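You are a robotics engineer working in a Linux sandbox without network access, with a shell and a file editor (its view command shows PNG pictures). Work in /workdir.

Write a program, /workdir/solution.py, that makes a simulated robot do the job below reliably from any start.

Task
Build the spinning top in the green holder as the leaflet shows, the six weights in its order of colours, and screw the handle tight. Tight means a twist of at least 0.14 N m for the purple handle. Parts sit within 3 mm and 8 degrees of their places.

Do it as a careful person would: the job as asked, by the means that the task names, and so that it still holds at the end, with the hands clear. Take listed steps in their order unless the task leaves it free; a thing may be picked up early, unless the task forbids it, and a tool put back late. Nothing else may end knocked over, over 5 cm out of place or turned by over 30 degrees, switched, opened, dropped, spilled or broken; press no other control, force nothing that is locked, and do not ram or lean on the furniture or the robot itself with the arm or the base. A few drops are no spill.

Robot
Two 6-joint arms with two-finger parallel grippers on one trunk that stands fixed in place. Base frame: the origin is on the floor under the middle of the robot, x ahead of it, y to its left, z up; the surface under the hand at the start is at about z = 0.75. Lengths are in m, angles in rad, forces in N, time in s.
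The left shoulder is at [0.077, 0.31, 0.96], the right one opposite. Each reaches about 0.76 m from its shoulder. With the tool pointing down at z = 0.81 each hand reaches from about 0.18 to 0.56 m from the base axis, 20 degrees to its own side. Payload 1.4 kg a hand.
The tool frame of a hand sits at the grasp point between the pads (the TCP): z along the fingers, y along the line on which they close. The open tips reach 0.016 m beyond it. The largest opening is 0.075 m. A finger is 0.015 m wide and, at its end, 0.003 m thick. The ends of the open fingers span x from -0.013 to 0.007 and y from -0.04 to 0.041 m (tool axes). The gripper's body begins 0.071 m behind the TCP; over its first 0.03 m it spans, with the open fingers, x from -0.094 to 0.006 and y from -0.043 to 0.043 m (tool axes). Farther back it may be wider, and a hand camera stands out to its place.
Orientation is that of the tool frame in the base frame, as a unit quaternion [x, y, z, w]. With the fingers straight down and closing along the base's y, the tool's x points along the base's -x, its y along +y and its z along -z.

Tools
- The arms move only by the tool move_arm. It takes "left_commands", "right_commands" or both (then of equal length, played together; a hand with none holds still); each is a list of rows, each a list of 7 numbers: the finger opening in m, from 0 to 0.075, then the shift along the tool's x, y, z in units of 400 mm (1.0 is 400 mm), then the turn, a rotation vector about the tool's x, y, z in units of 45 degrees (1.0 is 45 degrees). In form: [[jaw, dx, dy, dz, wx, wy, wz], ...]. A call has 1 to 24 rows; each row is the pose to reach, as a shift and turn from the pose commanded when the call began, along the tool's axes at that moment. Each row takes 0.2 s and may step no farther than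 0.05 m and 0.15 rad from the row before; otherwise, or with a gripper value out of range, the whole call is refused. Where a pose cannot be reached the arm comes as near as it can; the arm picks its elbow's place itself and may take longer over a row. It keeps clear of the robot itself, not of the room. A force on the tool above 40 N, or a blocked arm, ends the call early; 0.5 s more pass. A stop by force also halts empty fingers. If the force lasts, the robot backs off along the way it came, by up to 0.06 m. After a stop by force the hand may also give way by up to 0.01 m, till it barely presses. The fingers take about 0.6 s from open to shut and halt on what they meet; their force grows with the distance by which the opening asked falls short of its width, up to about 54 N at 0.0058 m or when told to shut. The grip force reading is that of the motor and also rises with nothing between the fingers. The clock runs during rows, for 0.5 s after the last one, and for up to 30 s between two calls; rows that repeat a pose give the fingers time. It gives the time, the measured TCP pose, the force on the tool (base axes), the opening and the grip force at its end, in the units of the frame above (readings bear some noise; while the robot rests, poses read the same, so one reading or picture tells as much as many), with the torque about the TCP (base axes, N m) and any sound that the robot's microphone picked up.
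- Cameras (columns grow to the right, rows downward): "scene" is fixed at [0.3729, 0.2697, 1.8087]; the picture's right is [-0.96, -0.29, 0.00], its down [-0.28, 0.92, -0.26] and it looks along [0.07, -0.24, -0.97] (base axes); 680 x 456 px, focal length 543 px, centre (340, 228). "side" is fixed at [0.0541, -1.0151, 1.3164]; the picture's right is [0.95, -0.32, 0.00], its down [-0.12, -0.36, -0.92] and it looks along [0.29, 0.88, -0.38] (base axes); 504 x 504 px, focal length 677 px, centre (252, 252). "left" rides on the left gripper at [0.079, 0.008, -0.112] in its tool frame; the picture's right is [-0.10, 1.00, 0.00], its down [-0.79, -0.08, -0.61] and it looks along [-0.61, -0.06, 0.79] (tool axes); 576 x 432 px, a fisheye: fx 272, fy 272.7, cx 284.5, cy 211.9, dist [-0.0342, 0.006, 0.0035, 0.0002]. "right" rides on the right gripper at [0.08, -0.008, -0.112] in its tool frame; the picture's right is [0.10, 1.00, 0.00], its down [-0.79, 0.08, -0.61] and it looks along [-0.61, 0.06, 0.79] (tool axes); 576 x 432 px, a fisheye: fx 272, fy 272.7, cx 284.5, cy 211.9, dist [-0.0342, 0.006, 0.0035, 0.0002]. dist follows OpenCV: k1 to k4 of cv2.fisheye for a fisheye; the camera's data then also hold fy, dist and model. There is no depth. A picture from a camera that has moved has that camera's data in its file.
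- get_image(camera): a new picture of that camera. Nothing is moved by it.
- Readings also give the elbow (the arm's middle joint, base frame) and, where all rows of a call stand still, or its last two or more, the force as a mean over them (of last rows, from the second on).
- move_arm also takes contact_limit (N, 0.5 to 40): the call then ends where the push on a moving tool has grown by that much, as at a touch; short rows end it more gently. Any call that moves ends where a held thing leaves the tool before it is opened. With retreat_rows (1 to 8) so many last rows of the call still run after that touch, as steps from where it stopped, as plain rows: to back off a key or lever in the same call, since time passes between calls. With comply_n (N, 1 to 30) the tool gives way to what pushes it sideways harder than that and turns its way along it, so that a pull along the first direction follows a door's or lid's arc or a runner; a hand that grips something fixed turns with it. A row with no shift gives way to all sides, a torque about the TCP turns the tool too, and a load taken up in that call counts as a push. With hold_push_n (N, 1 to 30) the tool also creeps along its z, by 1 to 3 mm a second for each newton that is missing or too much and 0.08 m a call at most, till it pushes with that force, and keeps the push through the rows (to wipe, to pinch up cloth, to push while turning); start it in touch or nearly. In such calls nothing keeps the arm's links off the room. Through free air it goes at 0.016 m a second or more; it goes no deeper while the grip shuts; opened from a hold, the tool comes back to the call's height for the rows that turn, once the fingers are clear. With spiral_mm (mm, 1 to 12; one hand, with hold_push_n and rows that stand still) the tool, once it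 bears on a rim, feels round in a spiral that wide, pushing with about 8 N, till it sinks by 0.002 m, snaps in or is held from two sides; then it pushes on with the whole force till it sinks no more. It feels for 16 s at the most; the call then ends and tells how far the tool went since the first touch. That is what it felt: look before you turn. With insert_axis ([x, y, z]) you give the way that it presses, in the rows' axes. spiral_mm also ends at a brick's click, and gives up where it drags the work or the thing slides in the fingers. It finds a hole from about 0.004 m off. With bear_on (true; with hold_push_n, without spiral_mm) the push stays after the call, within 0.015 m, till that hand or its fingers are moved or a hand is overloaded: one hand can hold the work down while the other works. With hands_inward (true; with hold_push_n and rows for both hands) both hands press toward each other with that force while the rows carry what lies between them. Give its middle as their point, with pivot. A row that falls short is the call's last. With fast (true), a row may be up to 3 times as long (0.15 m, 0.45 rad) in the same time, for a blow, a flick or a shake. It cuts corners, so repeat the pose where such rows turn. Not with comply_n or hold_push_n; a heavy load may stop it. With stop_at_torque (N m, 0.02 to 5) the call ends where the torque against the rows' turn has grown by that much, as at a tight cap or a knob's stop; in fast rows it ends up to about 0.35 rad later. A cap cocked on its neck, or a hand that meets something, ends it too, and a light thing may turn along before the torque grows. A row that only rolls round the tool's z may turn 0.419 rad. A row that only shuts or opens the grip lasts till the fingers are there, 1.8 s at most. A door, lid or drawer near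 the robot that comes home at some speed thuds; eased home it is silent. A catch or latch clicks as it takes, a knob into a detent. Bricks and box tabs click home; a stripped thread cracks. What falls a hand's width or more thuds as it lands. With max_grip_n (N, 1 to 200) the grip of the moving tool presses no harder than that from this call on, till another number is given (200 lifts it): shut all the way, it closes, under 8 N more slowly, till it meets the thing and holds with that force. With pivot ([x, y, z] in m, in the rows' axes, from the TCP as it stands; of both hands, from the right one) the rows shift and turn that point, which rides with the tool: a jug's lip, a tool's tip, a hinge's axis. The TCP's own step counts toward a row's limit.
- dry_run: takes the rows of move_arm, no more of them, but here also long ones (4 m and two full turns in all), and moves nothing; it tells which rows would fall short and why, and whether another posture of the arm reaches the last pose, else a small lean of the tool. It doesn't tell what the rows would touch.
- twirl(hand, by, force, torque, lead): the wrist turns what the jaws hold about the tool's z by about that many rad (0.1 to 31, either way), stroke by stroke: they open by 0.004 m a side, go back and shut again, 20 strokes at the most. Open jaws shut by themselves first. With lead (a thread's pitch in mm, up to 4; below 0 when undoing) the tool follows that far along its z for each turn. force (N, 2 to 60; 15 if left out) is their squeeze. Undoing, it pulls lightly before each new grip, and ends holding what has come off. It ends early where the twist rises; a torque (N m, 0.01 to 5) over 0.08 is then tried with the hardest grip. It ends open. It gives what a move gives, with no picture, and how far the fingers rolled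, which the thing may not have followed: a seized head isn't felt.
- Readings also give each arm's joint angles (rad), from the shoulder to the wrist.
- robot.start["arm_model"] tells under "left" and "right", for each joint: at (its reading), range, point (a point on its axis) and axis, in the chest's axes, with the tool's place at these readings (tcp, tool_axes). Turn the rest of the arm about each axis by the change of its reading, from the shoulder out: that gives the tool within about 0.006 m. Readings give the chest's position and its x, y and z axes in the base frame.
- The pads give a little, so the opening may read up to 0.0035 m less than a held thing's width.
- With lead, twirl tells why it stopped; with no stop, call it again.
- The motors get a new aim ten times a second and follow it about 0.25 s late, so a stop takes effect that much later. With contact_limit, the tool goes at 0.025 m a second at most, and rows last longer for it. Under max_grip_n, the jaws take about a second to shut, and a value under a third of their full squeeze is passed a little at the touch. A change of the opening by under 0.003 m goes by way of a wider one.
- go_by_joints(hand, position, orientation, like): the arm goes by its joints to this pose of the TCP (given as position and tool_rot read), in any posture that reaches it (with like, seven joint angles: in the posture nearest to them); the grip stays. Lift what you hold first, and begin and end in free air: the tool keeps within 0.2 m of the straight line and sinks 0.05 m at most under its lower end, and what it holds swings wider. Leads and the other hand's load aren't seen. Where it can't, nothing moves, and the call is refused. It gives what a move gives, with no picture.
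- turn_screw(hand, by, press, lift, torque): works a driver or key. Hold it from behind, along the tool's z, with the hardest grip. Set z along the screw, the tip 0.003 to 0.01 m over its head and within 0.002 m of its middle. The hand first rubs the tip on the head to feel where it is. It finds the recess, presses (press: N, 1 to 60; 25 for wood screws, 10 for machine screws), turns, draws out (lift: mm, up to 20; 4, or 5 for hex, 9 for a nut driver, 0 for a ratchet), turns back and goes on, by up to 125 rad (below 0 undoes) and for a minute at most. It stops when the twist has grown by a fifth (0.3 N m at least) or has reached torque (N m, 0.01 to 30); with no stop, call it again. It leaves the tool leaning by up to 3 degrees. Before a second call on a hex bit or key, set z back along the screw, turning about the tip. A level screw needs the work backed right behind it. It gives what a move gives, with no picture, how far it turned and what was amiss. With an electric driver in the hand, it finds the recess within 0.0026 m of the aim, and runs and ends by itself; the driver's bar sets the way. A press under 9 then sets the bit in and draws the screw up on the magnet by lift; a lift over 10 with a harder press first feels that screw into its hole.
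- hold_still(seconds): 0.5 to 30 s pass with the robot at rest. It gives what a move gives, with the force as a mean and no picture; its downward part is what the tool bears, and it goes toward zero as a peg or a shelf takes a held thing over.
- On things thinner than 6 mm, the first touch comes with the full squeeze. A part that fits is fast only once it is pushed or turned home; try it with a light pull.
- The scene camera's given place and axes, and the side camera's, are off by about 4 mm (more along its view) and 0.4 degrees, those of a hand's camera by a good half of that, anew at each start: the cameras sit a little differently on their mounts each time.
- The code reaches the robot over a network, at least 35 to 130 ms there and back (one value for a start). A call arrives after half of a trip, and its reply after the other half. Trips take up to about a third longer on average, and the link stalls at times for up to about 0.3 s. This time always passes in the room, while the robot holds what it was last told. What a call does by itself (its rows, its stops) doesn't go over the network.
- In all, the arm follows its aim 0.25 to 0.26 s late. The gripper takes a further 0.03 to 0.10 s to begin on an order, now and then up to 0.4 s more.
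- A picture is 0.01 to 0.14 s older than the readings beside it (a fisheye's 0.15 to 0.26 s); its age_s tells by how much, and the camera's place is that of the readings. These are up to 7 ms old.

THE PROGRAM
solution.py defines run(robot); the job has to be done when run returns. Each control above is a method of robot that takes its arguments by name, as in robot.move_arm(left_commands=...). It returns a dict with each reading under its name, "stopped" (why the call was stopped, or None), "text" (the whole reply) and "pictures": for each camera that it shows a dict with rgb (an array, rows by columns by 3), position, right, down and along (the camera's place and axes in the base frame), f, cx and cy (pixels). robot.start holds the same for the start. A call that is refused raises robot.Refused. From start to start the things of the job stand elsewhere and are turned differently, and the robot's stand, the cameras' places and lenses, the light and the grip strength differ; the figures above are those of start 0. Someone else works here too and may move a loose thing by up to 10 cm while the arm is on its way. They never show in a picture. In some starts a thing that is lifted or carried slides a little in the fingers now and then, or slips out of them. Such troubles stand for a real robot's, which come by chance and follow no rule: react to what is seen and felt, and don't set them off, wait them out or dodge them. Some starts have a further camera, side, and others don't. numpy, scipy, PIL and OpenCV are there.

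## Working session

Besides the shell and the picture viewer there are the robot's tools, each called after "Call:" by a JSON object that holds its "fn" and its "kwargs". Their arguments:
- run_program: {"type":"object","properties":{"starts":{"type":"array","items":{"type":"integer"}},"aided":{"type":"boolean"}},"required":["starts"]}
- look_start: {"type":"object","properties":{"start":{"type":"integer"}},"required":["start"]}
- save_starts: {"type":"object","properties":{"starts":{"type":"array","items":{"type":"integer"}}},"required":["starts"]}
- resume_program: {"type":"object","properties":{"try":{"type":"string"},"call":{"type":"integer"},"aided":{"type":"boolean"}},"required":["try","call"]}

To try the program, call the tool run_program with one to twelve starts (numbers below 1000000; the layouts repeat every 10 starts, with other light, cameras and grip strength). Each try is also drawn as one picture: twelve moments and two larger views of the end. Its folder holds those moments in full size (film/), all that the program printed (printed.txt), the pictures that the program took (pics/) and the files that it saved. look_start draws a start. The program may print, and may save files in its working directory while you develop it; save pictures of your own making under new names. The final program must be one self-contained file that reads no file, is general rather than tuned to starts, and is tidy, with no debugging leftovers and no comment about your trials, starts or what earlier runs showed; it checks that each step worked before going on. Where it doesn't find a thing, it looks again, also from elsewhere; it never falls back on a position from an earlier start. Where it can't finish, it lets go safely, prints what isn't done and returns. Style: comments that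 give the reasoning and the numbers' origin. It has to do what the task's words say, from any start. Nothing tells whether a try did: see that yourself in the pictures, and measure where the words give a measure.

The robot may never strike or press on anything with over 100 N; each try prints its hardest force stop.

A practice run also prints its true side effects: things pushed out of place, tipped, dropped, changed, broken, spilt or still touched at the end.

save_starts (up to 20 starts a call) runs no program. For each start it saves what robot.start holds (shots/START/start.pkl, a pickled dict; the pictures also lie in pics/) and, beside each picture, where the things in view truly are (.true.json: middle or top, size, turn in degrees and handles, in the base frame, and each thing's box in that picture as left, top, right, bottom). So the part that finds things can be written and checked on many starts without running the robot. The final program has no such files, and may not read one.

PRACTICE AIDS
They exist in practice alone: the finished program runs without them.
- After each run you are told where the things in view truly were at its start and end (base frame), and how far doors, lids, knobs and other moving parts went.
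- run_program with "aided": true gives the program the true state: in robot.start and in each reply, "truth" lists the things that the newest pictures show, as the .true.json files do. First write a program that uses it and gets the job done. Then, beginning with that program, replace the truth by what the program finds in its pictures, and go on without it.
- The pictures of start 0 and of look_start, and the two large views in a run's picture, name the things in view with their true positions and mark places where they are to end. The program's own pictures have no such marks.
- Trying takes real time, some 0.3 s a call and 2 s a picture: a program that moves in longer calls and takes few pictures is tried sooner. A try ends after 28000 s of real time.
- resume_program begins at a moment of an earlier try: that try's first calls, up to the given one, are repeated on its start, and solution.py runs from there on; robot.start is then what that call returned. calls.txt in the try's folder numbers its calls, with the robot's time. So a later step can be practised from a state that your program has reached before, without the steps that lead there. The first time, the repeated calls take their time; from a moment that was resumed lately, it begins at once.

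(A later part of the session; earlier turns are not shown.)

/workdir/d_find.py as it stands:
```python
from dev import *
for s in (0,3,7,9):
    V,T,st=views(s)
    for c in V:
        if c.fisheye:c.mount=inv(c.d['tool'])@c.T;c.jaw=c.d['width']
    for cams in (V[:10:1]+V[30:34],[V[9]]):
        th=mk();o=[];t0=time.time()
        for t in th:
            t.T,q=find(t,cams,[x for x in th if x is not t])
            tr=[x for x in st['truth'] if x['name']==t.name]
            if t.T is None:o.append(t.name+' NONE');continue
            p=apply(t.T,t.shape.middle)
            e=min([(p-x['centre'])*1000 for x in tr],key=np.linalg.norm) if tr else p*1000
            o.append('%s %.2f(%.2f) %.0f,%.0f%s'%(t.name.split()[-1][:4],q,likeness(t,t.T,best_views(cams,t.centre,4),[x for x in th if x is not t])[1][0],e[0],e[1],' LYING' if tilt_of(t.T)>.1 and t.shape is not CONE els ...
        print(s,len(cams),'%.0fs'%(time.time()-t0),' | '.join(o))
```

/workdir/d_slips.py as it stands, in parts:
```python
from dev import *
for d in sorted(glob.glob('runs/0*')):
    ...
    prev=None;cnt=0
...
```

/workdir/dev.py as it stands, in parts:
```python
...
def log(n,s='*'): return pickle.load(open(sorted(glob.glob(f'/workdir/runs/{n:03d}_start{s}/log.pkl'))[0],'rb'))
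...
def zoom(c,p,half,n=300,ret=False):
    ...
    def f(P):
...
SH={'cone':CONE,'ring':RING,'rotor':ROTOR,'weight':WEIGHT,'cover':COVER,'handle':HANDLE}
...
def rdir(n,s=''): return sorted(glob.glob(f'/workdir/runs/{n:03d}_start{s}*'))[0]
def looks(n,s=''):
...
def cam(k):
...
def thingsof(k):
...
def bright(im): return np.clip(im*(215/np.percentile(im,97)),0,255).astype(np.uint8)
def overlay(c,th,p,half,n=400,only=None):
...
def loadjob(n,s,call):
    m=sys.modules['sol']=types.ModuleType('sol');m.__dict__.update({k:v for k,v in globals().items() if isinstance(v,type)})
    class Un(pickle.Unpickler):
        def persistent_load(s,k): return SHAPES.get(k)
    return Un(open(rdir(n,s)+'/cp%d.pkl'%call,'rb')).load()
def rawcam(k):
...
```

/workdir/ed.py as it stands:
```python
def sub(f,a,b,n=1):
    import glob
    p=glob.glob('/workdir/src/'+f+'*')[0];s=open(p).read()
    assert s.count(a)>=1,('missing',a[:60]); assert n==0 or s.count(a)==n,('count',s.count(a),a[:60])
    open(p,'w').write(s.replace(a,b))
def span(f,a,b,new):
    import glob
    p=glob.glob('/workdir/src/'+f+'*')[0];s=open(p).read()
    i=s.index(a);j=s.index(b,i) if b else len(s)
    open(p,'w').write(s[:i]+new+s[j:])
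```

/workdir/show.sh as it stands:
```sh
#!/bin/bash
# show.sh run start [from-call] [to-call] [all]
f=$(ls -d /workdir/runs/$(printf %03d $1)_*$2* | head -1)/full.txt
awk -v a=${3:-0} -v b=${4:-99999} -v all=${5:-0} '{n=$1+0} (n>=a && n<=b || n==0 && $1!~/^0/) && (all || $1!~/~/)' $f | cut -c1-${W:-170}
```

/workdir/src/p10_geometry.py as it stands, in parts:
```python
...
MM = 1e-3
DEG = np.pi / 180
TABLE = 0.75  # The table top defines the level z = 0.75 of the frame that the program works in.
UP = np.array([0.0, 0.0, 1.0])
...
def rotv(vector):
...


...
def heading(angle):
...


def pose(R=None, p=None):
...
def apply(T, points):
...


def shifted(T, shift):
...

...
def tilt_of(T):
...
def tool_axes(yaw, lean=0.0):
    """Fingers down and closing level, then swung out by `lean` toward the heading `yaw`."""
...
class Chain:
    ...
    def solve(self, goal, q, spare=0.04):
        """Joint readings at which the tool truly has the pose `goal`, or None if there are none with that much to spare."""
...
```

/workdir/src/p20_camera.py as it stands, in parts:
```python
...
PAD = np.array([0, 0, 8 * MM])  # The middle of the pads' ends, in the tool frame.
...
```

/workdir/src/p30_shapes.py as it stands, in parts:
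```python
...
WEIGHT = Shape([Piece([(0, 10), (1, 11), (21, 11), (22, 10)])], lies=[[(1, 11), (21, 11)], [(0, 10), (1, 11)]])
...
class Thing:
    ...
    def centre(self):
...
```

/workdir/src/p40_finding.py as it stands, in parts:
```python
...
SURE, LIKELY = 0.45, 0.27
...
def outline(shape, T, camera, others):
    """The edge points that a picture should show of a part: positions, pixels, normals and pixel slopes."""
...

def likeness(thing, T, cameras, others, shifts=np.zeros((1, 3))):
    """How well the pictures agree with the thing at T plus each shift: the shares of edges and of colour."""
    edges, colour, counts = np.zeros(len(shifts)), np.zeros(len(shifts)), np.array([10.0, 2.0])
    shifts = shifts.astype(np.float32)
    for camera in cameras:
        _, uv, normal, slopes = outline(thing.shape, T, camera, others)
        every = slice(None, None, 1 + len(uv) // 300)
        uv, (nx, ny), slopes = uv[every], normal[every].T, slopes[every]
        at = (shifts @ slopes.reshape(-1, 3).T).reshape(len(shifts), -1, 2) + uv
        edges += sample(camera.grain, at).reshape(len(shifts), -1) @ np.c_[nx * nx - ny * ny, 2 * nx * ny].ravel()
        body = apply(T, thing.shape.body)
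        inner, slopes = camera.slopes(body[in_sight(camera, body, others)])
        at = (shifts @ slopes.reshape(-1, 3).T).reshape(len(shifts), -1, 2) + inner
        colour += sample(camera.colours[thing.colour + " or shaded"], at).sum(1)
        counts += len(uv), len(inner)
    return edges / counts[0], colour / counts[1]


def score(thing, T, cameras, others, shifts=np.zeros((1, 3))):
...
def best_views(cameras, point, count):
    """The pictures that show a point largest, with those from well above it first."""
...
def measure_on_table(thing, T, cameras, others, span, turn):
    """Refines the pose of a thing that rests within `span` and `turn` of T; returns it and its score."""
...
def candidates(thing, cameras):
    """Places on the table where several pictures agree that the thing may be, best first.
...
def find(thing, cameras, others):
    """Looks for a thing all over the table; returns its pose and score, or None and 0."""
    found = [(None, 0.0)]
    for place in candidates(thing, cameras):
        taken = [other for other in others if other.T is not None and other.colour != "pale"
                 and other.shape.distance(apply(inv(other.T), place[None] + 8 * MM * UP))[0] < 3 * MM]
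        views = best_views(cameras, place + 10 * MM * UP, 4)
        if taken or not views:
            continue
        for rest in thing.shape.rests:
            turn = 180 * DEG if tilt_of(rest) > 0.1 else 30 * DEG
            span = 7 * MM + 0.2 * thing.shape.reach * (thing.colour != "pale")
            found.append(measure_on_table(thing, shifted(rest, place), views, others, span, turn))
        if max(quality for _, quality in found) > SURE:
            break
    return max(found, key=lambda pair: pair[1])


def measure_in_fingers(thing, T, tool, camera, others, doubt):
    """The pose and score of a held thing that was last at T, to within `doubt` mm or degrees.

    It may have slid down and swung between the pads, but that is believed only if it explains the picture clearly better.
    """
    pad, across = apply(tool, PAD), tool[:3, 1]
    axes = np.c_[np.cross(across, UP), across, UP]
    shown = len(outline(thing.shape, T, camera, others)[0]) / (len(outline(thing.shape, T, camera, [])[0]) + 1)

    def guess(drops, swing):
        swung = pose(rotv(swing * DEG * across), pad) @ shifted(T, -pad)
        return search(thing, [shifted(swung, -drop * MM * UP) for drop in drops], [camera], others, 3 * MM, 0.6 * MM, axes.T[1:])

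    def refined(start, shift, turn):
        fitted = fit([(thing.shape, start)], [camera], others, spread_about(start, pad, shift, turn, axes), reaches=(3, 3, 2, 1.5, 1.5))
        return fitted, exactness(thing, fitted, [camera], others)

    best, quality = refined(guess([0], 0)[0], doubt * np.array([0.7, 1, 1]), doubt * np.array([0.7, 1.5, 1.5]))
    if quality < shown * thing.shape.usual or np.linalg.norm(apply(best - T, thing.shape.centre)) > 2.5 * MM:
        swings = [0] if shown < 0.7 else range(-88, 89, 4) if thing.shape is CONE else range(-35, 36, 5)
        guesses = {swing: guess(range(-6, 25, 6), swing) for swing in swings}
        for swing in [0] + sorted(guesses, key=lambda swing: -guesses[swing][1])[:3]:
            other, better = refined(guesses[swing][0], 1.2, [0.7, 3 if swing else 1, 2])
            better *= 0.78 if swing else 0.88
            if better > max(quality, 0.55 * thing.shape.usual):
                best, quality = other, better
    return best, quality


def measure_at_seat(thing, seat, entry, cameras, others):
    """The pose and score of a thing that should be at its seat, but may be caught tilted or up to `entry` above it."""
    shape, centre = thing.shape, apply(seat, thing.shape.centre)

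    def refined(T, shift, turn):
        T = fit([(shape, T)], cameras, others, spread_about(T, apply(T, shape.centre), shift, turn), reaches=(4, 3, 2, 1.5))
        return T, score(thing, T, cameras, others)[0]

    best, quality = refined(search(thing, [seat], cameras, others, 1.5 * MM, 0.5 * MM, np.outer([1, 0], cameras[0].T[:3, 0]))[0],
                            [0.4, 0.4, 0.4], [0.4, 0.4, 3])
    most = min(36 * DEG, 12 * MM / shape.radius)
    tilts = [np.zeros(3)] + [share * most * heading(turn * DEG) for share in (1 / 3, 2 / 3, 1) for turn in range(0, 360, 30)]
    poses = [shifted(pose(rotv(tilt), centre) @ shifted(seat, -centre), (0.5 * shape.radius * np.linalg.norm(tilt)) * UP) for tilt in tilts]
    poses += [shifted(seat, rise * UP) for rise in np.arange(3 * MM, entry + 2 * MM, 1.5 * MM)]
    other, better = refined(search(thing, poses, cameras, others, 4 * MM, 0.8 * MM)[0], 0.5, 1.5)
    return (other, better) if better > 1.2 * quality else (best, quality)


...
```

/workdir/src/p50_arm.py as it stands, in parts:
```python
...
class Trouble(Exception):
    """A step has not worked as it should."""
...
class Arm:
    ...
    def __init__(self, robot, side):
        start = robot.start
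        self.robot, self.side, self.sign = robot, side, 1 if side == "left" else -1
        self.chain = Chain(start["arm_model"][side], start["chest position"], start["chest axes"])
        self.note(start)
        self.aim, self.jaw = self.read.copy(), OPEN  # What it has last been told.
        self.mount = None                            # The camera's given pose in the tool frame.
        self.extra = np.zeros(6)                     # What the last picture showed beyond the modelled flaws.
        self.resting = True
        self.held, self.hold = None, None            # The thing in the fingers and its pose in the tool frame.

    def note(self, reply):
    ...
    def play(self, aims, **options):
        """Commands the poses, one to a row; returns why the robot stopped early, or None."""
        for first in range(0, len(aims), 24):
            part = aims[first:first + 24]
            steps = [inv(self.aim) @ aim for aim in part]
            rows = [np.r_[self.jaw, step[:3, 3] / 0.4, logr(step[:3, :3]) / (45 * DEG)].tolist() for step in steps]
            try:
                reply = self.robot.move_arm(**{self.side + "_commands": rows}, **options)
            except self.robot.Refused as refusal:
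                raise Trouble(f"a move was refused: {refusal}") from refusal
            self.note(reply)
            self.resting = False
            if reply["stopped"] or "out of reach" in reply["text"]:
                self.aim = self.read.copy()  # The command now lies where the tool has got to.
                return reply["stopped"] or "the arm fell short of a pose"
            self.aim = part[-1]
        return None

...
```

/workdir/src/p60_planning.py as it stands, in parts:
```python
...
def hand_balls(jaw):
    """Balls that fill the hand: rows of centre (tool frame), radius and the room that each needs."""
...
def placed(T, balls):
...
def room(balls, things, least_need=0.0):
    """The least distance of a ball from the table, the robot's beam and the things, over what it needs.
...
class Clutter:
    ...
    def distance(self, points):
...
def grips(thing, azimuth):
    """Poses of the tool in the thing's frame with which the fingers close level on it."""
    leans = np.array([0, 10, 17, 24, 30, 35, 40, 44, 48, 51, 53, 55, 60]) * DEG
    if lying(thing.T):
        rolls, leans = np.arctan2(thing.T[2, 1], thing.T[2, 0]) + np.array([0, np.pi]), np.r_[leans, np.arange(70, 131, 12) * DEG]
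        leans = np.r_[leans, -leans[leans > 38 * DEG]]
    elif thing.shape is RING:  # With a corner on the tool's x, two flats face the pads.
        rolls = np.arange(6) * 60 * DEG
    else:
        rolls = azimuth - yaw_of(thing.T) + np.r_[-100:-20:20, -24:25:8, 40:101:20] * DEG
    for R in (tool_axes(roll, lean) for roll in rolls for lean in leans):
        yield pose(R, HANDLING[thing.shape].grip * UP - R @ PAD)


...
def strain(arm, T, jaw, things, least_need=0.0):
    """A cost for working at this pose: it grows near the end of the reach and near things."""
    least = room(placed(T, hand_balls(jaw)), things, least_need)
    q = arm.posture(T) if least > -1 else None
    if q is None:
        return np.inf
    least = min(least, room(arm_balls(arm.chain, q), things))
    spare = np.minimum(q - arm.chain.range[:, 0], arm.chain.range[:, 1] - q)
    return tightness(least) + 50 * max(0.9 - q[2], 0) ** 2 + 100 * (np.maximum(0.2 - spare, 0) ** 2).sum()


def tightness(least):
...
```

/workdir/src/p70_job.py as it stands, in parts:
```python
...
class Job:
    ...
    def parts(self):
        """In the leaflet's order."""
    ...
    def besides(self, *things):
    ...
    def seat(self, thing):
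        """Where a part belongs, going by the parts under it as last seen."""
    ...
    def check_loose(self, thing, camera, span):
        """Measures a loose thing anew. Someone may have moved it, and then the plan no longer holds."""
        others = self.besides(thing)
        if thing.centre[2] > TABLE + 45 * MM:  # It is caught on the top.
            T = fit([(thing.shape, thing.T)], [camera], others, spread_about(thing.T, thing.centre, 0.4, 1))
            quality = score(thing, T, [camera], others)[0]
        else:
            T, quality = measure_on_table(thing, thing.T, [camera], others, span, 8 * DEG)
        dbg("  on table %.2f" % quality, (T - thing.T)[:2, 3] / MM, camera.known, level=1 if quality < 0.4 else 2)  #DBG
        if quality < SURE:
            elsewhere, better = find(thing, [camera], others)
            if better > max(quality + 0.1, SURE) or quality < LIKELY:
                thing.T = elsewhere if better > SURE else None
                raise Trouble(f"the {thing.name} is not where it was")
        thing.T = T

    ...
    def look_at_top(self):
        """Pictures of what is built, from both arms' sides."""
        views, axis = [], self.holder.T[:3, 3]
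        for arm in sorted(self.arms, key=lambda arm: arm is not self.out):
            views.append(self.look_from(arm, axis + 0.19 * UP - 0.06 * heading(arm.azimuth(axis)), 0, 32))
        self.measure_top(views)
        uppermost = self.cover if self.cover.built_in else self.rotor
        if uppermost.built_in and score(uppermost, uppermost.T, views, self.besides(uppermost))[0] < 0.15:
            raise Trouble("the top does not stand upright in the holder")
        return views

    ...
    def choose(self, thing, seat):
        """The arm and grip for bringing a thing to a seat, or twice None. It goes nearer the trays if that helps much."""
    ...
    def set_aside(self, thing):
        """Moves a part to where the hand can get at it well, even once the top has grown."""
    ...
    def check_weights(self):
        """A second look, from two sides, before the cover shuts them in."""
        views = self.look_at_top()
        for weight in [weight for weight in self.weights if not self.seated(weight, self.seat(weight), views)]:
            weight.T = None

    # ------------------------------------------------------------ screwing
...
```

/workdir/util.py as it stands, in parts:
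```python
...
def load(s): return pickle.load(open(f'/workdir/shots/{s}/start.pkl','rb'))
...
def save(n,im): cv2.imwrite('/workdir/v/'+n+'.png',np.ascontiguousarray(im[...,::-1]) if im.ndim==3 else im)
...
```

```bash
cd /workdir && W=130 ./show.sh 24 start69 235 264 1 | grep -v "settle\|route\|top " | head -20; grep -m1 "out of reach" runs/024_start63/full.txt | cut -c1-420; for n in 21 22 23; do python d_slips.py $n 2>&1 | cut -c1-150 | head -8; done; cat > e1.py <<'E'
from dev import *
ims=[]
for s,cs,p in (('69',(235,241,244,247),[.497,.043,.873]),('61',(171,),[.484,-.071,.874])):
  K,L=looks(24,s)
  for c in cs:
    if c not in K: print(c,[x for x in K if abs(x-c)<9]);continue
    k=K[c];cm=cam(k);th=thingsof(k)
    ims.append(np.vstack([bright(zoom(cm,p,.04,300)),overlay(cm,th,np.array(p),.04,300)]))
save('a',np.hstack(ims))
E
python e1.py
```

```text
235~   look left 16 [0.1 -0.3 0.5] [-0.0 0.1 -0.0] [1.3 -0.8 1.9]
235 NOT SEATED blue weight 0.66 [3.0 2.6 5.9 16.9 -31.0 -0.0] err(0.8 -0.7 0.2)z873 t34.3/37
235~ plan blue weight left inset 0 cost 1.4 lean 24 twist 44
241~   look left 0 [-0.3 -0.0 0.1] [-0.2 0.1 0.0] [-1.1 2.2 -0.3]
241~  on table 0.54 [-0.2 0.5] 0
244~   look left 6 [0.0 0.3 0.8] [-0.2 -0.0 0.2] [0.0 1.0 0.6]
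244~  on table 0.48 [0.0 -0.1] 6
247~   look left 9 [0.5 0.8 0.6] [-0.3 0.0 0.1] [-1.4 3.5 0.8]
247   on table 0.00 [-0.0 0.1] 9
247 TROUBLE the blue weight is not where it was
251~   look left 17 [-0.4 -1.0 0.3] [-0.0 0.1 -0.2] [2.4 -2.3 0.8]
255~   look right 17 [-0.3 0.3 0.1] [-0.1 -0.1 0.1] [-3.1 -2.2 -0.6]
255 NOT SEATED blue weight 0.63 [3.1 2.5 5.9 16.8 -31.0 -0.0] err(0.9 -0.7 0.3)z873 t34.3/37
255~ plan blue weight right inset 0 cost 1.6 lean 30 twist -22
261~   look right 0 [0.2 0.0 0.3] [-0.3 -0.2 0.0] [-0.8 -1.4 -0.2]
261~  on table 0.61 [-0.3 0.4] 0
264~   look right 4 [0.7 0.5 1.0] [-0.3 -0.2 0.1] [-0.9 -0.6 1.4]
264   on table 0.25 [0.0 -0.1] 4
264 TROUBLE the blue weight is not where it was
112   ! move_arm ["right hand out of reach, approached as far as the arm can: row 6 (row 6: the arm would meet the robot's body; short by 0.004 m and 0.0 rad)"]
021_start30 carries 11
021_start33 carries 11
021_start34 carries 11
021_start37 carries 11
021_start39 carries 11
022_start41 carries 12
022_start42 carries 12
022_start44 carries 11
022_start41 carries 12
022_start42 carries 12
022_start44 carries 11
022_start45 307 red weight slid along/across/up [ 4.1  1.4 -2.7] tilt 1/1 lean 56
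022_start45 carries 11
022_start46 carries 11
022_start48 83 orange cone slid along/across/up [-0.6 -3.5 -0.7] tilt 2/2 lean 50
022_start48 carries 10
023_start50 carries 13
023_start51 carries 11
023_start52 carries 12
023_start54 carries 12
023_start55 309 red weight slid along/across/up [ 6.3 -0.8 -0.5] tilt 0/1 lean 54
023_start55 carries 12
023_start57 365 clear cover slid along/across/up [ 1.  -0.5 -3.6] tilt 1/2 lean 24
023_start57 carries 12
```

View /workdir/v/a.png

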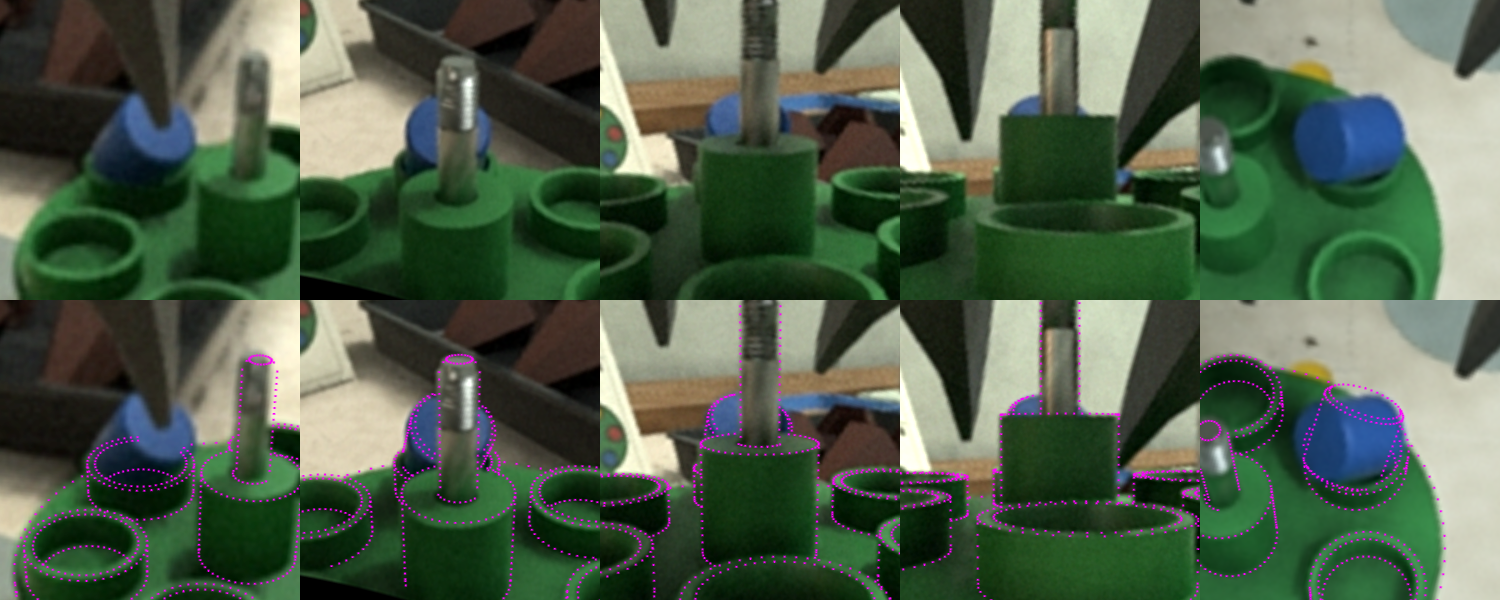

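```bash
cd /workdir && python - <<'E'
from ed import *
sub('p70','''        uppermost = self.cover if self.cover.built_in else self.rotor
        if uppermost.built_in and score(uppermost, uppermost.T, views, self.besides(uppermost))[0] < 0.15:
            raise Trouble("the top does not stand upright in the holder")
''','')
sub('p70','''        views = self.look_at_top()
        for weight in''','''        views = self.look_at_top()
        if score(self.rotor, self.rotor.T, views, self.besides(self.rotor))[0] < 0.15:
            raise Trouble("the top does not stand upright in the holder")
        for weight in''')
sub('p70','''        others = self.besides(thing)
        if thing.centre[2] > TABLE + 45 * MM:''','''        others = self.besides(thing)
        if share_shown(thing.shape, thing.T, camera, others) < 0.45:
            return
        if thing.centre[2] > TABLE + 45 * MM:''')
sub('p40','''    shown = len(outline(thing.shape, T, camera, others)[0]) / (len(outline(thing.shape, T, camera, [])[0]) + 1)
''','''    shown = share_shown(thing.shape, T, camera, others)
''')
sub('p40','''def likeness(''','''def share_shown(shape, T, camera, others):
    """The share of a part's edges that the other things leave in sight."""
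    return (len(outline(shape, T, camera, others)[0]) + 1) / (len(outline(shape, T, camera, [])[0]) + 1)


def likeness(''')
span('p40','''    most = min(36 * DEG''','''    poses += [shifted(seat, rise''','''    angles = np.arange(12, 97, 12) * DEG if shape is WEIGHT else np.array([4, 8, 12]) * MM / max(shape.radius, 20 * MM)
    tilts = [np.zeros(3)] + [angle * heading(turn * DEG) for angle in angles for turn in range(0, 360, 20)]
    poses = [shifted(pose(rotv(tilt), centre) @ shifted(seat, -centre), min(0.5 * shape.radius * np.linalg.norm(tilt), 7 * MM) * UP)
             for tilt in tilts]
''')
span('p40','''    found = [(None, 0.0)]
    for place''','''def measure_in_fingers''','''    def taken(point):
        return any(other.T is not None and other.colour != "pale" and other.shape.distance(apply(inv(other.T), point[None]))[0] < 3 * MM
                   for other in others)

    found = [(None, 0.0)]
    for place in candidates(thing, cameras):
        views = best_views(cameras, place + 10 * MM * UP, 4)
        if taken(place + 8 * MM * UP) or not views:
            continue
        for rest in thing.shape.rests:
            turn = 180 * DEG if tilt_of(rest) > 0.1 else 30 * DEG
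            span = 7 * MM + 0.2 * thing.shape.reach * (thing.colour != "pale")
            T, quality = measure_on_table(thing, shifted(rest, place), views, others, span, turn)
            if not taken(apply(T, thing.shape.centre)):
                found.append((T, quality))
        if max(quality for _, quality in found) > SURE:
            break
    return max(found, key=lambda pair: pair[1])


''')
sub('p50','''        self.resting = True
        self.held''','''        self.resting = True
        self.barred = []                             # Postures at which it would go no farther, as near its own stand.
        self.held''')
sub('p50','''                return reply["stopped"] or''','''                self.barred += [] if reply["stopped"] else [self.q]
                return reply["stopped"] or''')
sub('p60','''    return tightness(least) + 50 * max(0.9 - q[2], 0) ** 2 + 100 * (np.maximum(0.2 - spare, 0) ** 2).sum()''','''    barred = sum(np.abs(q - stop)[:4].max() < 0.2 for stop in arm.barred)
    return tightness(least) + 50 * max(0.9 - q[2], 0) ** 2 + 100 * (np.maximum(0.2 - spare, 0) ** 2).sum() + 30 * barred''')
E
python - <<'E'
import re
s=open('/workdir/dev.py').read()
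s=s.replace("    return Un(open(rdir(n,s)+'/cp%d.pkl'%call,'rb')).load()","    job=Un(open(rdir(n,s)+'/cp%d.pkl'%call,'rb')).load()\n    for a in job.arms: a.__dict__.setdefault('barred',[])\n    return job")
s+="def cps(n,s): return sorted(int(f.split('cp')[-1][:-4]) for f in glob.glob(rdir(n,s)+'/cp*.pkl'))\n"
open('/workdir/dev.py','w').write(s)
E
cat > d_moves.py <<'E'
from dev import *
for n in map(int,sys.argv[1:]):
  for d in sorted(glob.glob(f'runs/{n:03d}_start*/log.pkl')):
    L,K=pickle.load(open(d,'rb'));H=K[-1]['things'][0][1]
    if H is None: continue
    seen=[];heldpos=[]
    for a,b in zip(K[11:],K[12:]):
        if a['held'] is not None or b['held'] is not None: continue
        for t in b['truth']:
            if t['name'].split()[-1] not in SH or 'brown' in t['name'] or t['centre'][2]>.79: continue
            A=[np.array(u['centre']) for u in a['truth'] if u['name']==t['name'] and u['centre'][2]<.79];B=[np.array(u['centre']) for u in b['truth'] if u['name']==t['name']]
            gone=[p for p in A if min(np.linalg.norm(p-q) for q in B)>.01]
            c=np.array(t['centre'])
            if gone and min(np.linalg.norm(p-c) for p in A)>.01 and np.linalg.norm(gone[0]-c)<.11:
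                near=min((np.linalg.norm((np.array(u['centre'])-c)[:2]),u['name'][-6:]) for u in b['truth'] if u is not t)
                print(d[5:16],b['call'],t['name'],(gone[0][:2]*1e3).astype(int),(c[:2]*1e3).astype(int),'holder %.0f'%(np.linalg.norm((c-H[:3,3])[:2])*1e3),'near %.0f %s'%(near[0]*1e3,near[1]))
E
python d_moves.py 18 19 21 22 23 24 2>&1 | cut -c1-120 | head -50
```

```text
018_start12 98 white ring [489 216] [476 298] holder 295 near 209  rotor
018_start18 98 white ring [262 253] [280 340] holder 304 near 241  rotor
019_start21 81 white ring [467  73] [548  54] holder 140 near 67 weight
019_start23 81 white ring [387 -65] [ 397 -119] holder 190 near 129 weight
022_start41 138 green rotor [597 154] [510 126] holder 181 near 147 weight
022_start44 145 blue weight [629  23] [661 -19] holder 224 near 93  cover
022_start45 200 red weight [ 502 -158] [ 462 -212] holder 264 near 116 weight
023_start50 169 blue weight [464 290] [380 246] holder 209 near 208  rotor
023_start54 147 blue weight [629  22] [692 -36] holder 257 near 114  cover
023_start55 321 red weight [ 460 -159] [514 -97] holder 159 near 123 weight
```

```bash
cd /workdir && cat > d_map.py <<'E'
from dev import *
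import dev;dev.dbg=lambda *a,**k:None
n,s,kind=int(sys.argv[1]),sys.argv[2],sys.argv[3]
job=loadjob(n,s,cps(n,s)[0])
th={'w':job.weights[3],'h':job.handle,'c':job.cover}[kind]
for t in job.parts[:job.parts.index(th)]: t.T=job.seat(t);t.built_in=True
for t in job.parts[job.parts.index(th)+1:]: t.T=pose(p=[2,2,TABLE])
def take(arm,t,grip): job._r='a%.0f'%(180-tilt_of(t.T@grip)/DEG)
job.take=take;job.put_down=lambda a,b:None
for r in map(float,sys.argv[4:]):
    o=[];t0=time.time()
    for a in range(0,360,30):
        th.T=pose(p=job.holder.T[:3,3]+r*MM*heading(a*DEG))
        if job.clutter[0].distance(th.T[None,:3,3])[0]<th.shape.radius+.005: o.append('T');continue
        arm,grip=job.choose(th,job.seat(th));job._r='--'
        if arm is None: job.set_aside(th)
        else: job._r='%s%.0f'%(arm.side[0],180-tilt_of(th.T@grip)/DEG)
        o.append(job._r)
    print(kind,r,*['%3s'%x for x in o],'%.0fs'%(time.time()-t0),flush=True)
E
(timeout 550 python d_map.py 23 52 w 70 80 90 105 200 250 > /tmp/m1 2>&1 &  timeout 550 sh -c "python d_map.py 23 52 h 80 95 200 250; python d_map.py 23 52 c 110 130 200 250" > /tmp/m2 2>&1; wait); cat /tmp/m1 /tmp/m2 | cut -c1-150
```

```text
w 70.0  --  --  -- l51 l53 l51 l53 r51 r55 r51  --  -- 81s
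w 80.0  --  -- l55 l51 l51 l51 l51 r51 r51 r51 r55  -- 58s
w 90.0  -- l55 l53 l51 l48 l44 l48 r44 r48 r51 r55 r55 33s
w 105.0  -- l55 l51 l35 l35 l35 l35 r35 r35 r35 r51 r53 46s
w 200.0  -- l44 l24 l24 l24 l24 l24 l24 l30 r24   T r48 88s
w 250.0  -- l55 l30 l24 l24 l24 l24 l24 r24 r24   T r55 98s
h 80.0  --  -- l55 l53 l53 l53 l51 r53 r53 r53 r55  -- 62s
h 95.0  --  -- l53 l48 l48 l48 l48 r48 r48 r48 r53  -- 67s
h 200.0  -- l44 l30 l30 l30 l30 l30 l30 l30 r30   T r48 83s
h 250.0  -- l53 l30 l30 l30 l30 l30 l30 r30 r30   T r55 92s
c 110.0  -- l55 l48 l40 l40 l40 l40 r40 r40 r40 r48 r55 64s
c 130.0 l53 l35 l30 l30 l30 l30 l30 l30 l30 r30 r30 r40 9s
c 200.0  -- l44 l30 l30 l30 l30 l30 l30 l30 r30   T r48 85s
c 250.0  -- l53 l30 l30 l30 l30 l30 l30 r30 r30   T   T 73s
```

```bash
cd /workdir && cat > e1.py <<'E'
from dev import *
job=loadjob(23,'52',cps(23,'52')[0]);arm=job.arms[0];print(arm.chain.point[0])
for lean in (48,51,53,55,57,60,62,65,68):
    R=tool_axes(-.3,lean*DEG);o=[]
    for sp in (.04,.015):
      for r in np.arange(.6,.8,.002):
        T=pose(R,arm.chain.point[0]*[1,1,0]+r*heading(-.3)+.77*UP-R@PAD)
        if arm.chain.solve(T,np.array([.3,.6,1.4,.8,1.57,0]),sp) is None: break
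      o.append(r)
    print(lean,np.round(o,3),'room %.1f'%room(placed(T,hand_balls(.038)),[],1*MM))
E
python e1.py
```

```text
[0.06  0.3   0.919]
48 [0.68  0.684] room 3.0
51 [0.69  0.694] room 3.0
53 [0.698 0.7  ] room 3.0
55 [0.704 0.706] room 3.0
57 [0.71  0.712] room 1.5
60 [0.718 0.722] room -4.3
62 [0.724 0.726] room -10.1
65 [0.73  0.734] room -18.7
68 [0.736 0.74 ] room -27.2
```

```bash
cd /workdir && python - <<'E'
from ed import *
sub('p60','51, 53, 55, 60]','51, 53, 55, 57, 60]')
E
sed -n 150,344p src/p20_camera.py; timeout 300 python d_find.py 2>&1 | tail -5 | cut -c1-200
```

```text
        u, v = u[keep], v[keep]
        around = np.c_[u, v][:, None] + (7 if self.fisheye else 5) * heading(np.arange(20) * np.pi / 10)[:, :2]
        ring, colour = sample(grey, around), sample(rgb, around)
        ground = (ring + np.roll(ring, 10, 1)) / 2  # Opposite pairs cancel the slope of a soft shadow.
        keep = ((np.ptp(ground, axis=1) < 0.6 * (ground.mean(1) - grey[v, u]) + 0.01) & (np.ptp(ring, axis=1) < 0.3)
                & ((np.ptp(colour, axis=2) / (colour.max(2) + 1)).max(1) < 0.45)
                & (colour.mean((1, 2)) > 0.33 * np.percentile(rgb[::8, ::8].mean(2), 90)))
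        u, v = u[keep], v[keep]
        return np.c_[u + summit(spot[v, u - 1], spot[v, u], spot[v, u + 1]),
                     v + summit(spot[v - 1, u], spot[v, u], spot[v + 1, u])]


def summit(before, at, after):
    """Where the parabola through three samples peaks, counted from the middle one."""
    return (before - after) / (2 * np.minimum(before + after - 2 * at, -1e-9))


class Shot:
    """One picture in the survey: which specks it shows, and where the readings say it was taken."""

    PLAY = 0.1 * DEG  # What a joint is off from pose to pose beyond the modelled flaws.

    def __init__(self, camera, chain=None, q=None, read=None, loaded=False):
        self.camera, self.chain, self.q, self.read = camera, chain, q, read
        self.given = camera.T.copy()
        # A hand that touches something bends unread, and then it takes more specks to tell its pose.
        self.play, self.least = (6 * self.PLAY, 7) if loaded else (self.PLAY, 4)
        self.ids, self.uv = np.zeros(0, int), np.zeros((0, 2))

    def expected(self):
        """The camera's expected pose, its slope by the arm's flaws, and the covariance left over."""
        if self.chain is None:  # A fixed camera: about 4 mm, more along its view, and 0.4 degrees.
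            spread = np.diag(np.r_[[4 * MM] * 3, [0.4 * DEG] * 3] ** 2)
            spread[:3, :3] += np.outer(self.given[:3, 2], self.given[:3, 2]) * (10 * MM) ** 2
            return self.given, np.zeros((6, 0)), spread
        T, slope = self.chain.true_pose(self.q, self.read, inv(self.read) @ self.given)
        joints = slope[:, :6] * self.play * np.array([1.1, 0.6, 0.6, 0.8, 0.8, 1.1])
        return T, slope, joints @ joints.T + np.diag(np.r_[[0.15 * MM] * 3, [0.02 * DEG] * 3] ** 2)


class Survey:
    """Finds the cameras' true poses and the arms' flaws from the specks on the table.

    The readings are some degrees off, far more than the parts' play allows. So the specks' places,
    all pictures' poses and both arms' flaws are fitted together (a bundle adjustment).
    """

    def __init__(self, chains):
        self.chains, self.shots = chains, []
        self.places, self.sightings = np.zeros((0, 3)), np.zeros(0, int)
        self.head = 22 * len(chains)
        self.pinned = False  # Once things have been measured in it, the map must not drift as a whole.
        self.adjust()

    def columns(self, shot, ids):
        flaws = [] if shot.chain is None else 22 * self.chains.index(shot.chain) + np.arange(22)
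        return np.r_[flaws, (self.head + 2 * ids[:, None] + np.arange(2)).ravel()].astype(int)

    def add(self, shot, pioneer=False):
        """Sets the true pose of the shot's camera; returns how many known specks it shows.

        A picture that shows none is left out, unless it is to break new ground as a pioneer.
        """
        camera = shot.camera
        camera.T = shot.expected()[0]
        uv = camera.specks()
        if camera.fisheye:  # Farther off it mostly sees things that are not the table.
            uv = uv[np.linalg.norm(camera.on_level(uv, TABLE) - camera.T[:3, 3], axis=1) < 0.55]
        ids, new = self.recognise(shot, uv)
        known = int((ids >= 0).sum())
        if known < shot.least:  # So few may match by chance.
            known, ids[:] = 0, -1
            if not pioneer:
                return 0
        new &= camera.fisheye
        ids[new] = len(self.places) + np.arange(new.sum())
        self.places = np.vstack([self.places, camera.on_level(uv[new], TABLE)])
        self.sightings = np.r_[self.sightings, np.zeros(new.sum(), int)]
        shot.ids, shot.uv = ids[ids >= 0], uv[ids >= 0]
        self.sightings[shot.ids] += 1
        for earlier in self.shots[:-2]:
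            earlier.camera.shrink()
        self.shots.append(shot)
        self.forget()
        for _ in range(6):
            if self.adjust() < 1 * MM:
                break
        return known

    def forget(self):
        """A speck that twelve more pictures have not shown again was grain, or not on the table."""
        if len(self.shots) > 12:
            keep = np.ones(len(self.places), bool)
            old = self.shots[-13].ids
            keep[old] = self.sightings[old] > 1
            number = np.cumsum(keep) - 1
            for shot in self.shots:
                shot.ids, shot.uv = number[shot.ids[keep[shot.ids]]], shot.uv[keep[shot.ids]]
            self.places, self.sightings = self.places[keep], self.sightings[keep]

    def recognise(self, shot, uv):
        """For each spot, the number of the speck that it is (or -1), and whether it is a new one.

        All specks look alike, so pairs of guesses are tried and the shift of the whole pattern
        that most other spots agree with wins.
        """
        camera = shot.camera
        ids, new = np.full(len(uv), -1), np.ones(len(uv), bool)
        shown = np.nonzero(camera.covers(camera.project(self.places), -20))[0]
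        if len(shown) < 4 or len(uv) < 4:
            return ids, new
        _, slope, spread = shot.expected()
        at, by_place, by_pose = self.pixel_slopes(camera, shown)
        columns = self.columns(shot, shown)
        by_state = np.hstack([by_pose @ slope, by_place])
        state = self.covariance[np.ix_(columns, columns)]
        doubt = by_state @ state @ by_state.T + by_pose @ spread @ by_pose.T
        # The eight largest modes move the pattern as a whole; the rest is each speck's own doubt.
        values, vectors = np.linalg.eigh(doubt)
        modes = (vectors[:, -8:] * np.sqrt(np.maximum(values[-8:], 0))).reshape(-1, 2, 8)
        each = np.arange(len(shown))
        whole = doubt.reshape(len(shown), 2, -1, 2)[each, :, each] + 0.35 ** 2 * np.eye(2)
        own = inv(whole - modes @ modes.transpose(0, 2, 1))
        miss = uv[None] - at[:, None]
        speck, spot = np.nonzero(np.einsum("msi,mij,msj->ms", miss, inv(whole), miss) < 25)
        if len(speck) < 4:
            return ids, new
        white = np.linalg.cholesky(own[speck]).transpose(0, 2, 1)
        A, b = white @ modes[speck], (white @ miss[speck, spot][..., None])[..., 0]
        H, g = (A.transpose(0, 2, 1) @ A).reshape(-1, 64), np.einsum("kij,ki->kj", A, b)
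        tries = int(np.clip(len(speck) ** 2 / 8, 100, 4000))
        weights = np.zeros((tries, len(speck)))
        weights[np.arange(tries)[:, None], np.random.default_rng(0).integers(len(speck), size=(tries, 2))] = 1
        for tolerance in (10, 6, 4, 3, 3, 3):
            x = np.linalg.solve((weights @ H).reshape(-1, 8, 8) + np.eye(8), (weights @ g)[..., None])[..., 0]
            error = (((x @ A.reshape(-1, 8).T).reshape(tries, -1, 2) - b) ** 2).sum(2)
            weights = np.maximum(1 - error / tolerance ** 2, 0) ** 2
        best = (np.maximum(9 - error, 0).sum(1) - 0.5 * (x ** 2).sum(1)).argmax()
        miss -= (modes @ x[best])[:, None]
        error = np.einsum("msi,mij,msj->ms", miss, own, miss)
        nearest = error.argmin(0)
        same = (error.min(0) < 12) & (error.argmin(1)[nearest] == np.arange(len(uv)))
        ids[same] = shown[nearest[same]]
        return ids, error.min(0) > 50

    def pixel_slopes(self, camera, ids):
        """Pixels of specks, and their slopes by the specks' places and by a nudge of the camera."""
        at, D = camera.slopes(self.places[ids])
        by_pose = np.concatenate([-D, np.cross(D, (self.places[ids] - camera.T[:3, 3])[:, None])], -1)
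        by_place = np.zeros((len(ids), 2, len(ids), 2))
        by_place[np.arange(len(ids)), :, np.arange(len(ids))] = D[:, :, :2]
        return at, by_place.reshape(2 * len(ids), 2 * len(ids)), by_pose.reshape(-1, 6)

    def adjust(self):
        """One Gauss-Newton step, with each picture's pose eliminated; returns the largest shift."""
        size = self.head + 2 * len(self.places)
        H, g, later = np.eye(size), np.zeros(size), []
        for i, chain in enumerate(self.chains):
            part = slice(22 * i, 22 * i + 22)
            H[part, part], g[part] = chain.prior, -chain.prior @ chain.flaw
        for shot in self.shots:
            T, slope, spread = shot.expected()
            at, by_place, by_pose = self.pixel_slopes(shot.camera, shot.ids)
            miss = (shot.uv - at).ravel()
            # A spot is good to 0.2 px. It counts less the worse it fits once the pose has followed.
            rest = miss - by_pose @ np.linalg.solve(by_pose.T @ by_pose + np.eye(6), by_pose.T @ miss)
            rest = (rest.reshape(-1, 2) ** 2).sum(1)
            weight = np.repeat(1 / 0.2 / np.sqrt(1 + (rest / 0.6 ** 2) ** 2), 2)
            white = np.linalg.cholesky(inv(spread)).T
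            A = np.block([[by_pose * weight[:, None], np.zeros((len(miss), slope.shape[1])), by_place * weight[:, None]],
                          [white, -white @ slope, np.zeros((6, by_place.shape[1]))]])
            Hs, gs = A.T @ A, A.T @ np.r_[miss * weight, white @ gap(T, shot.camera.T)]
            follow = np.linalg.solve(Hs[:6, :6], np.c_[Hs[:6, 6:], gs[:6]])
            columns = self.columns(shot, shot.ids)
            H[np.ix_(columns, columns)] += Hs[6:, 6:] - Hs[6:, :6] @ follow[:, :-1]
            g[columns] += gs[6:] - Hs[6:, :6] @ follow[:, -1]
            later.append((shot.camera, columns, follow))
        if self.pinned:
            share = (self.sightings / self.sightings.sum())[:, None]
            around = np.cross(UP, self.places - (share * self.places).sum(0)) / 0.2
            drift = np.array([(share * way)[:, :2].ravel() for way in (*np.eye(3)[:2], around)]) / (0.05 * MM)
            H[self.head:, self.head:] += drift.T @ drift
        self.covariance = inv(H)
        x = self.covariance @ g
        for i, chain in enumerate(self.chains):
            chain.flaw += x[22 * i:22 * i + 22]
        self.places[:, :2] += x[self.head:].reshape(-1, 2)
        largest = 0.0
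        for camera, columns, follow in later:
            step = follow[:, -1] - follow[:, :-1] @ x[columns]
            camera.T = nudged(camera.T, step)
            largest = max(largest, np.linalg.norm(step[:3]) + 0.3 * np.linalg.norm(step[3:]))
        return largest


3 1 2s hold 0.65(0.95) 422,69 | roto 0.39(0.95) -4,-0 | cone 0.54(0.88) -1,-3 | hand 0.60(0.95) -4,-2 | weig 0.72(0.95) -0,0 | weig 0.73(0.95) -1,-1 | weig 0.63(0.95) -4,-1 | weig 0.72(0.95) -1,-1 | w
7 14 14s hold 0.71(0.91) 450,50 | roto 0.54(0.99) 1,0 | cone 0.67(0.98) -1,-0 | hand 0.74(0.99) -1,0 | weig 0.79(0.99) 0,0 | weig 0.81(0.99) 0,-0 | weig 0.77(0.99) 0,-0 | weig 0.76(0.99) 0,0 | weig 0.
7 1 2s hold 0.71(0.95) 450,50 | roto 0.49(0.95) -0,1 | cone 0.61(0.95) -1,-1 | hand 0.64(0.95) -1,-0 | weig 0.73(0.95) -0,-0 | weig 0.72(0.95) -1,-0 | weig 0.76(0.95) 0,-1 | weig 0.73(0.95) -0,-0 | we
9 14 15s hold 0.68(0.98) 457,32 | roto 0.48(0.99) -4,-2 | cone 0.66(0.95) -4,-4 | hand 0.70(0.99) -3,-3 | weig 0.76(0.99) -3,-4 | weig 0.80(0.99) -3,-4 | weig 0.78(0.99) -3,-4 | weig 0.75(0.99) -2,-3 
9 1 2s hold 0.64(0.95) 457,31 | roto 0.40(0.95) -4,-2 | cone 0.61(0.86) -4,-4 | hand 0.66(0.95) -3,-3 | weig 0.73(0.95) -3,-4 | weig 0.74(0.95) -3,-4 | weig 0.75(0.95) -2,-5 | weig 0.72(0.95) -2,-4 | 
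```

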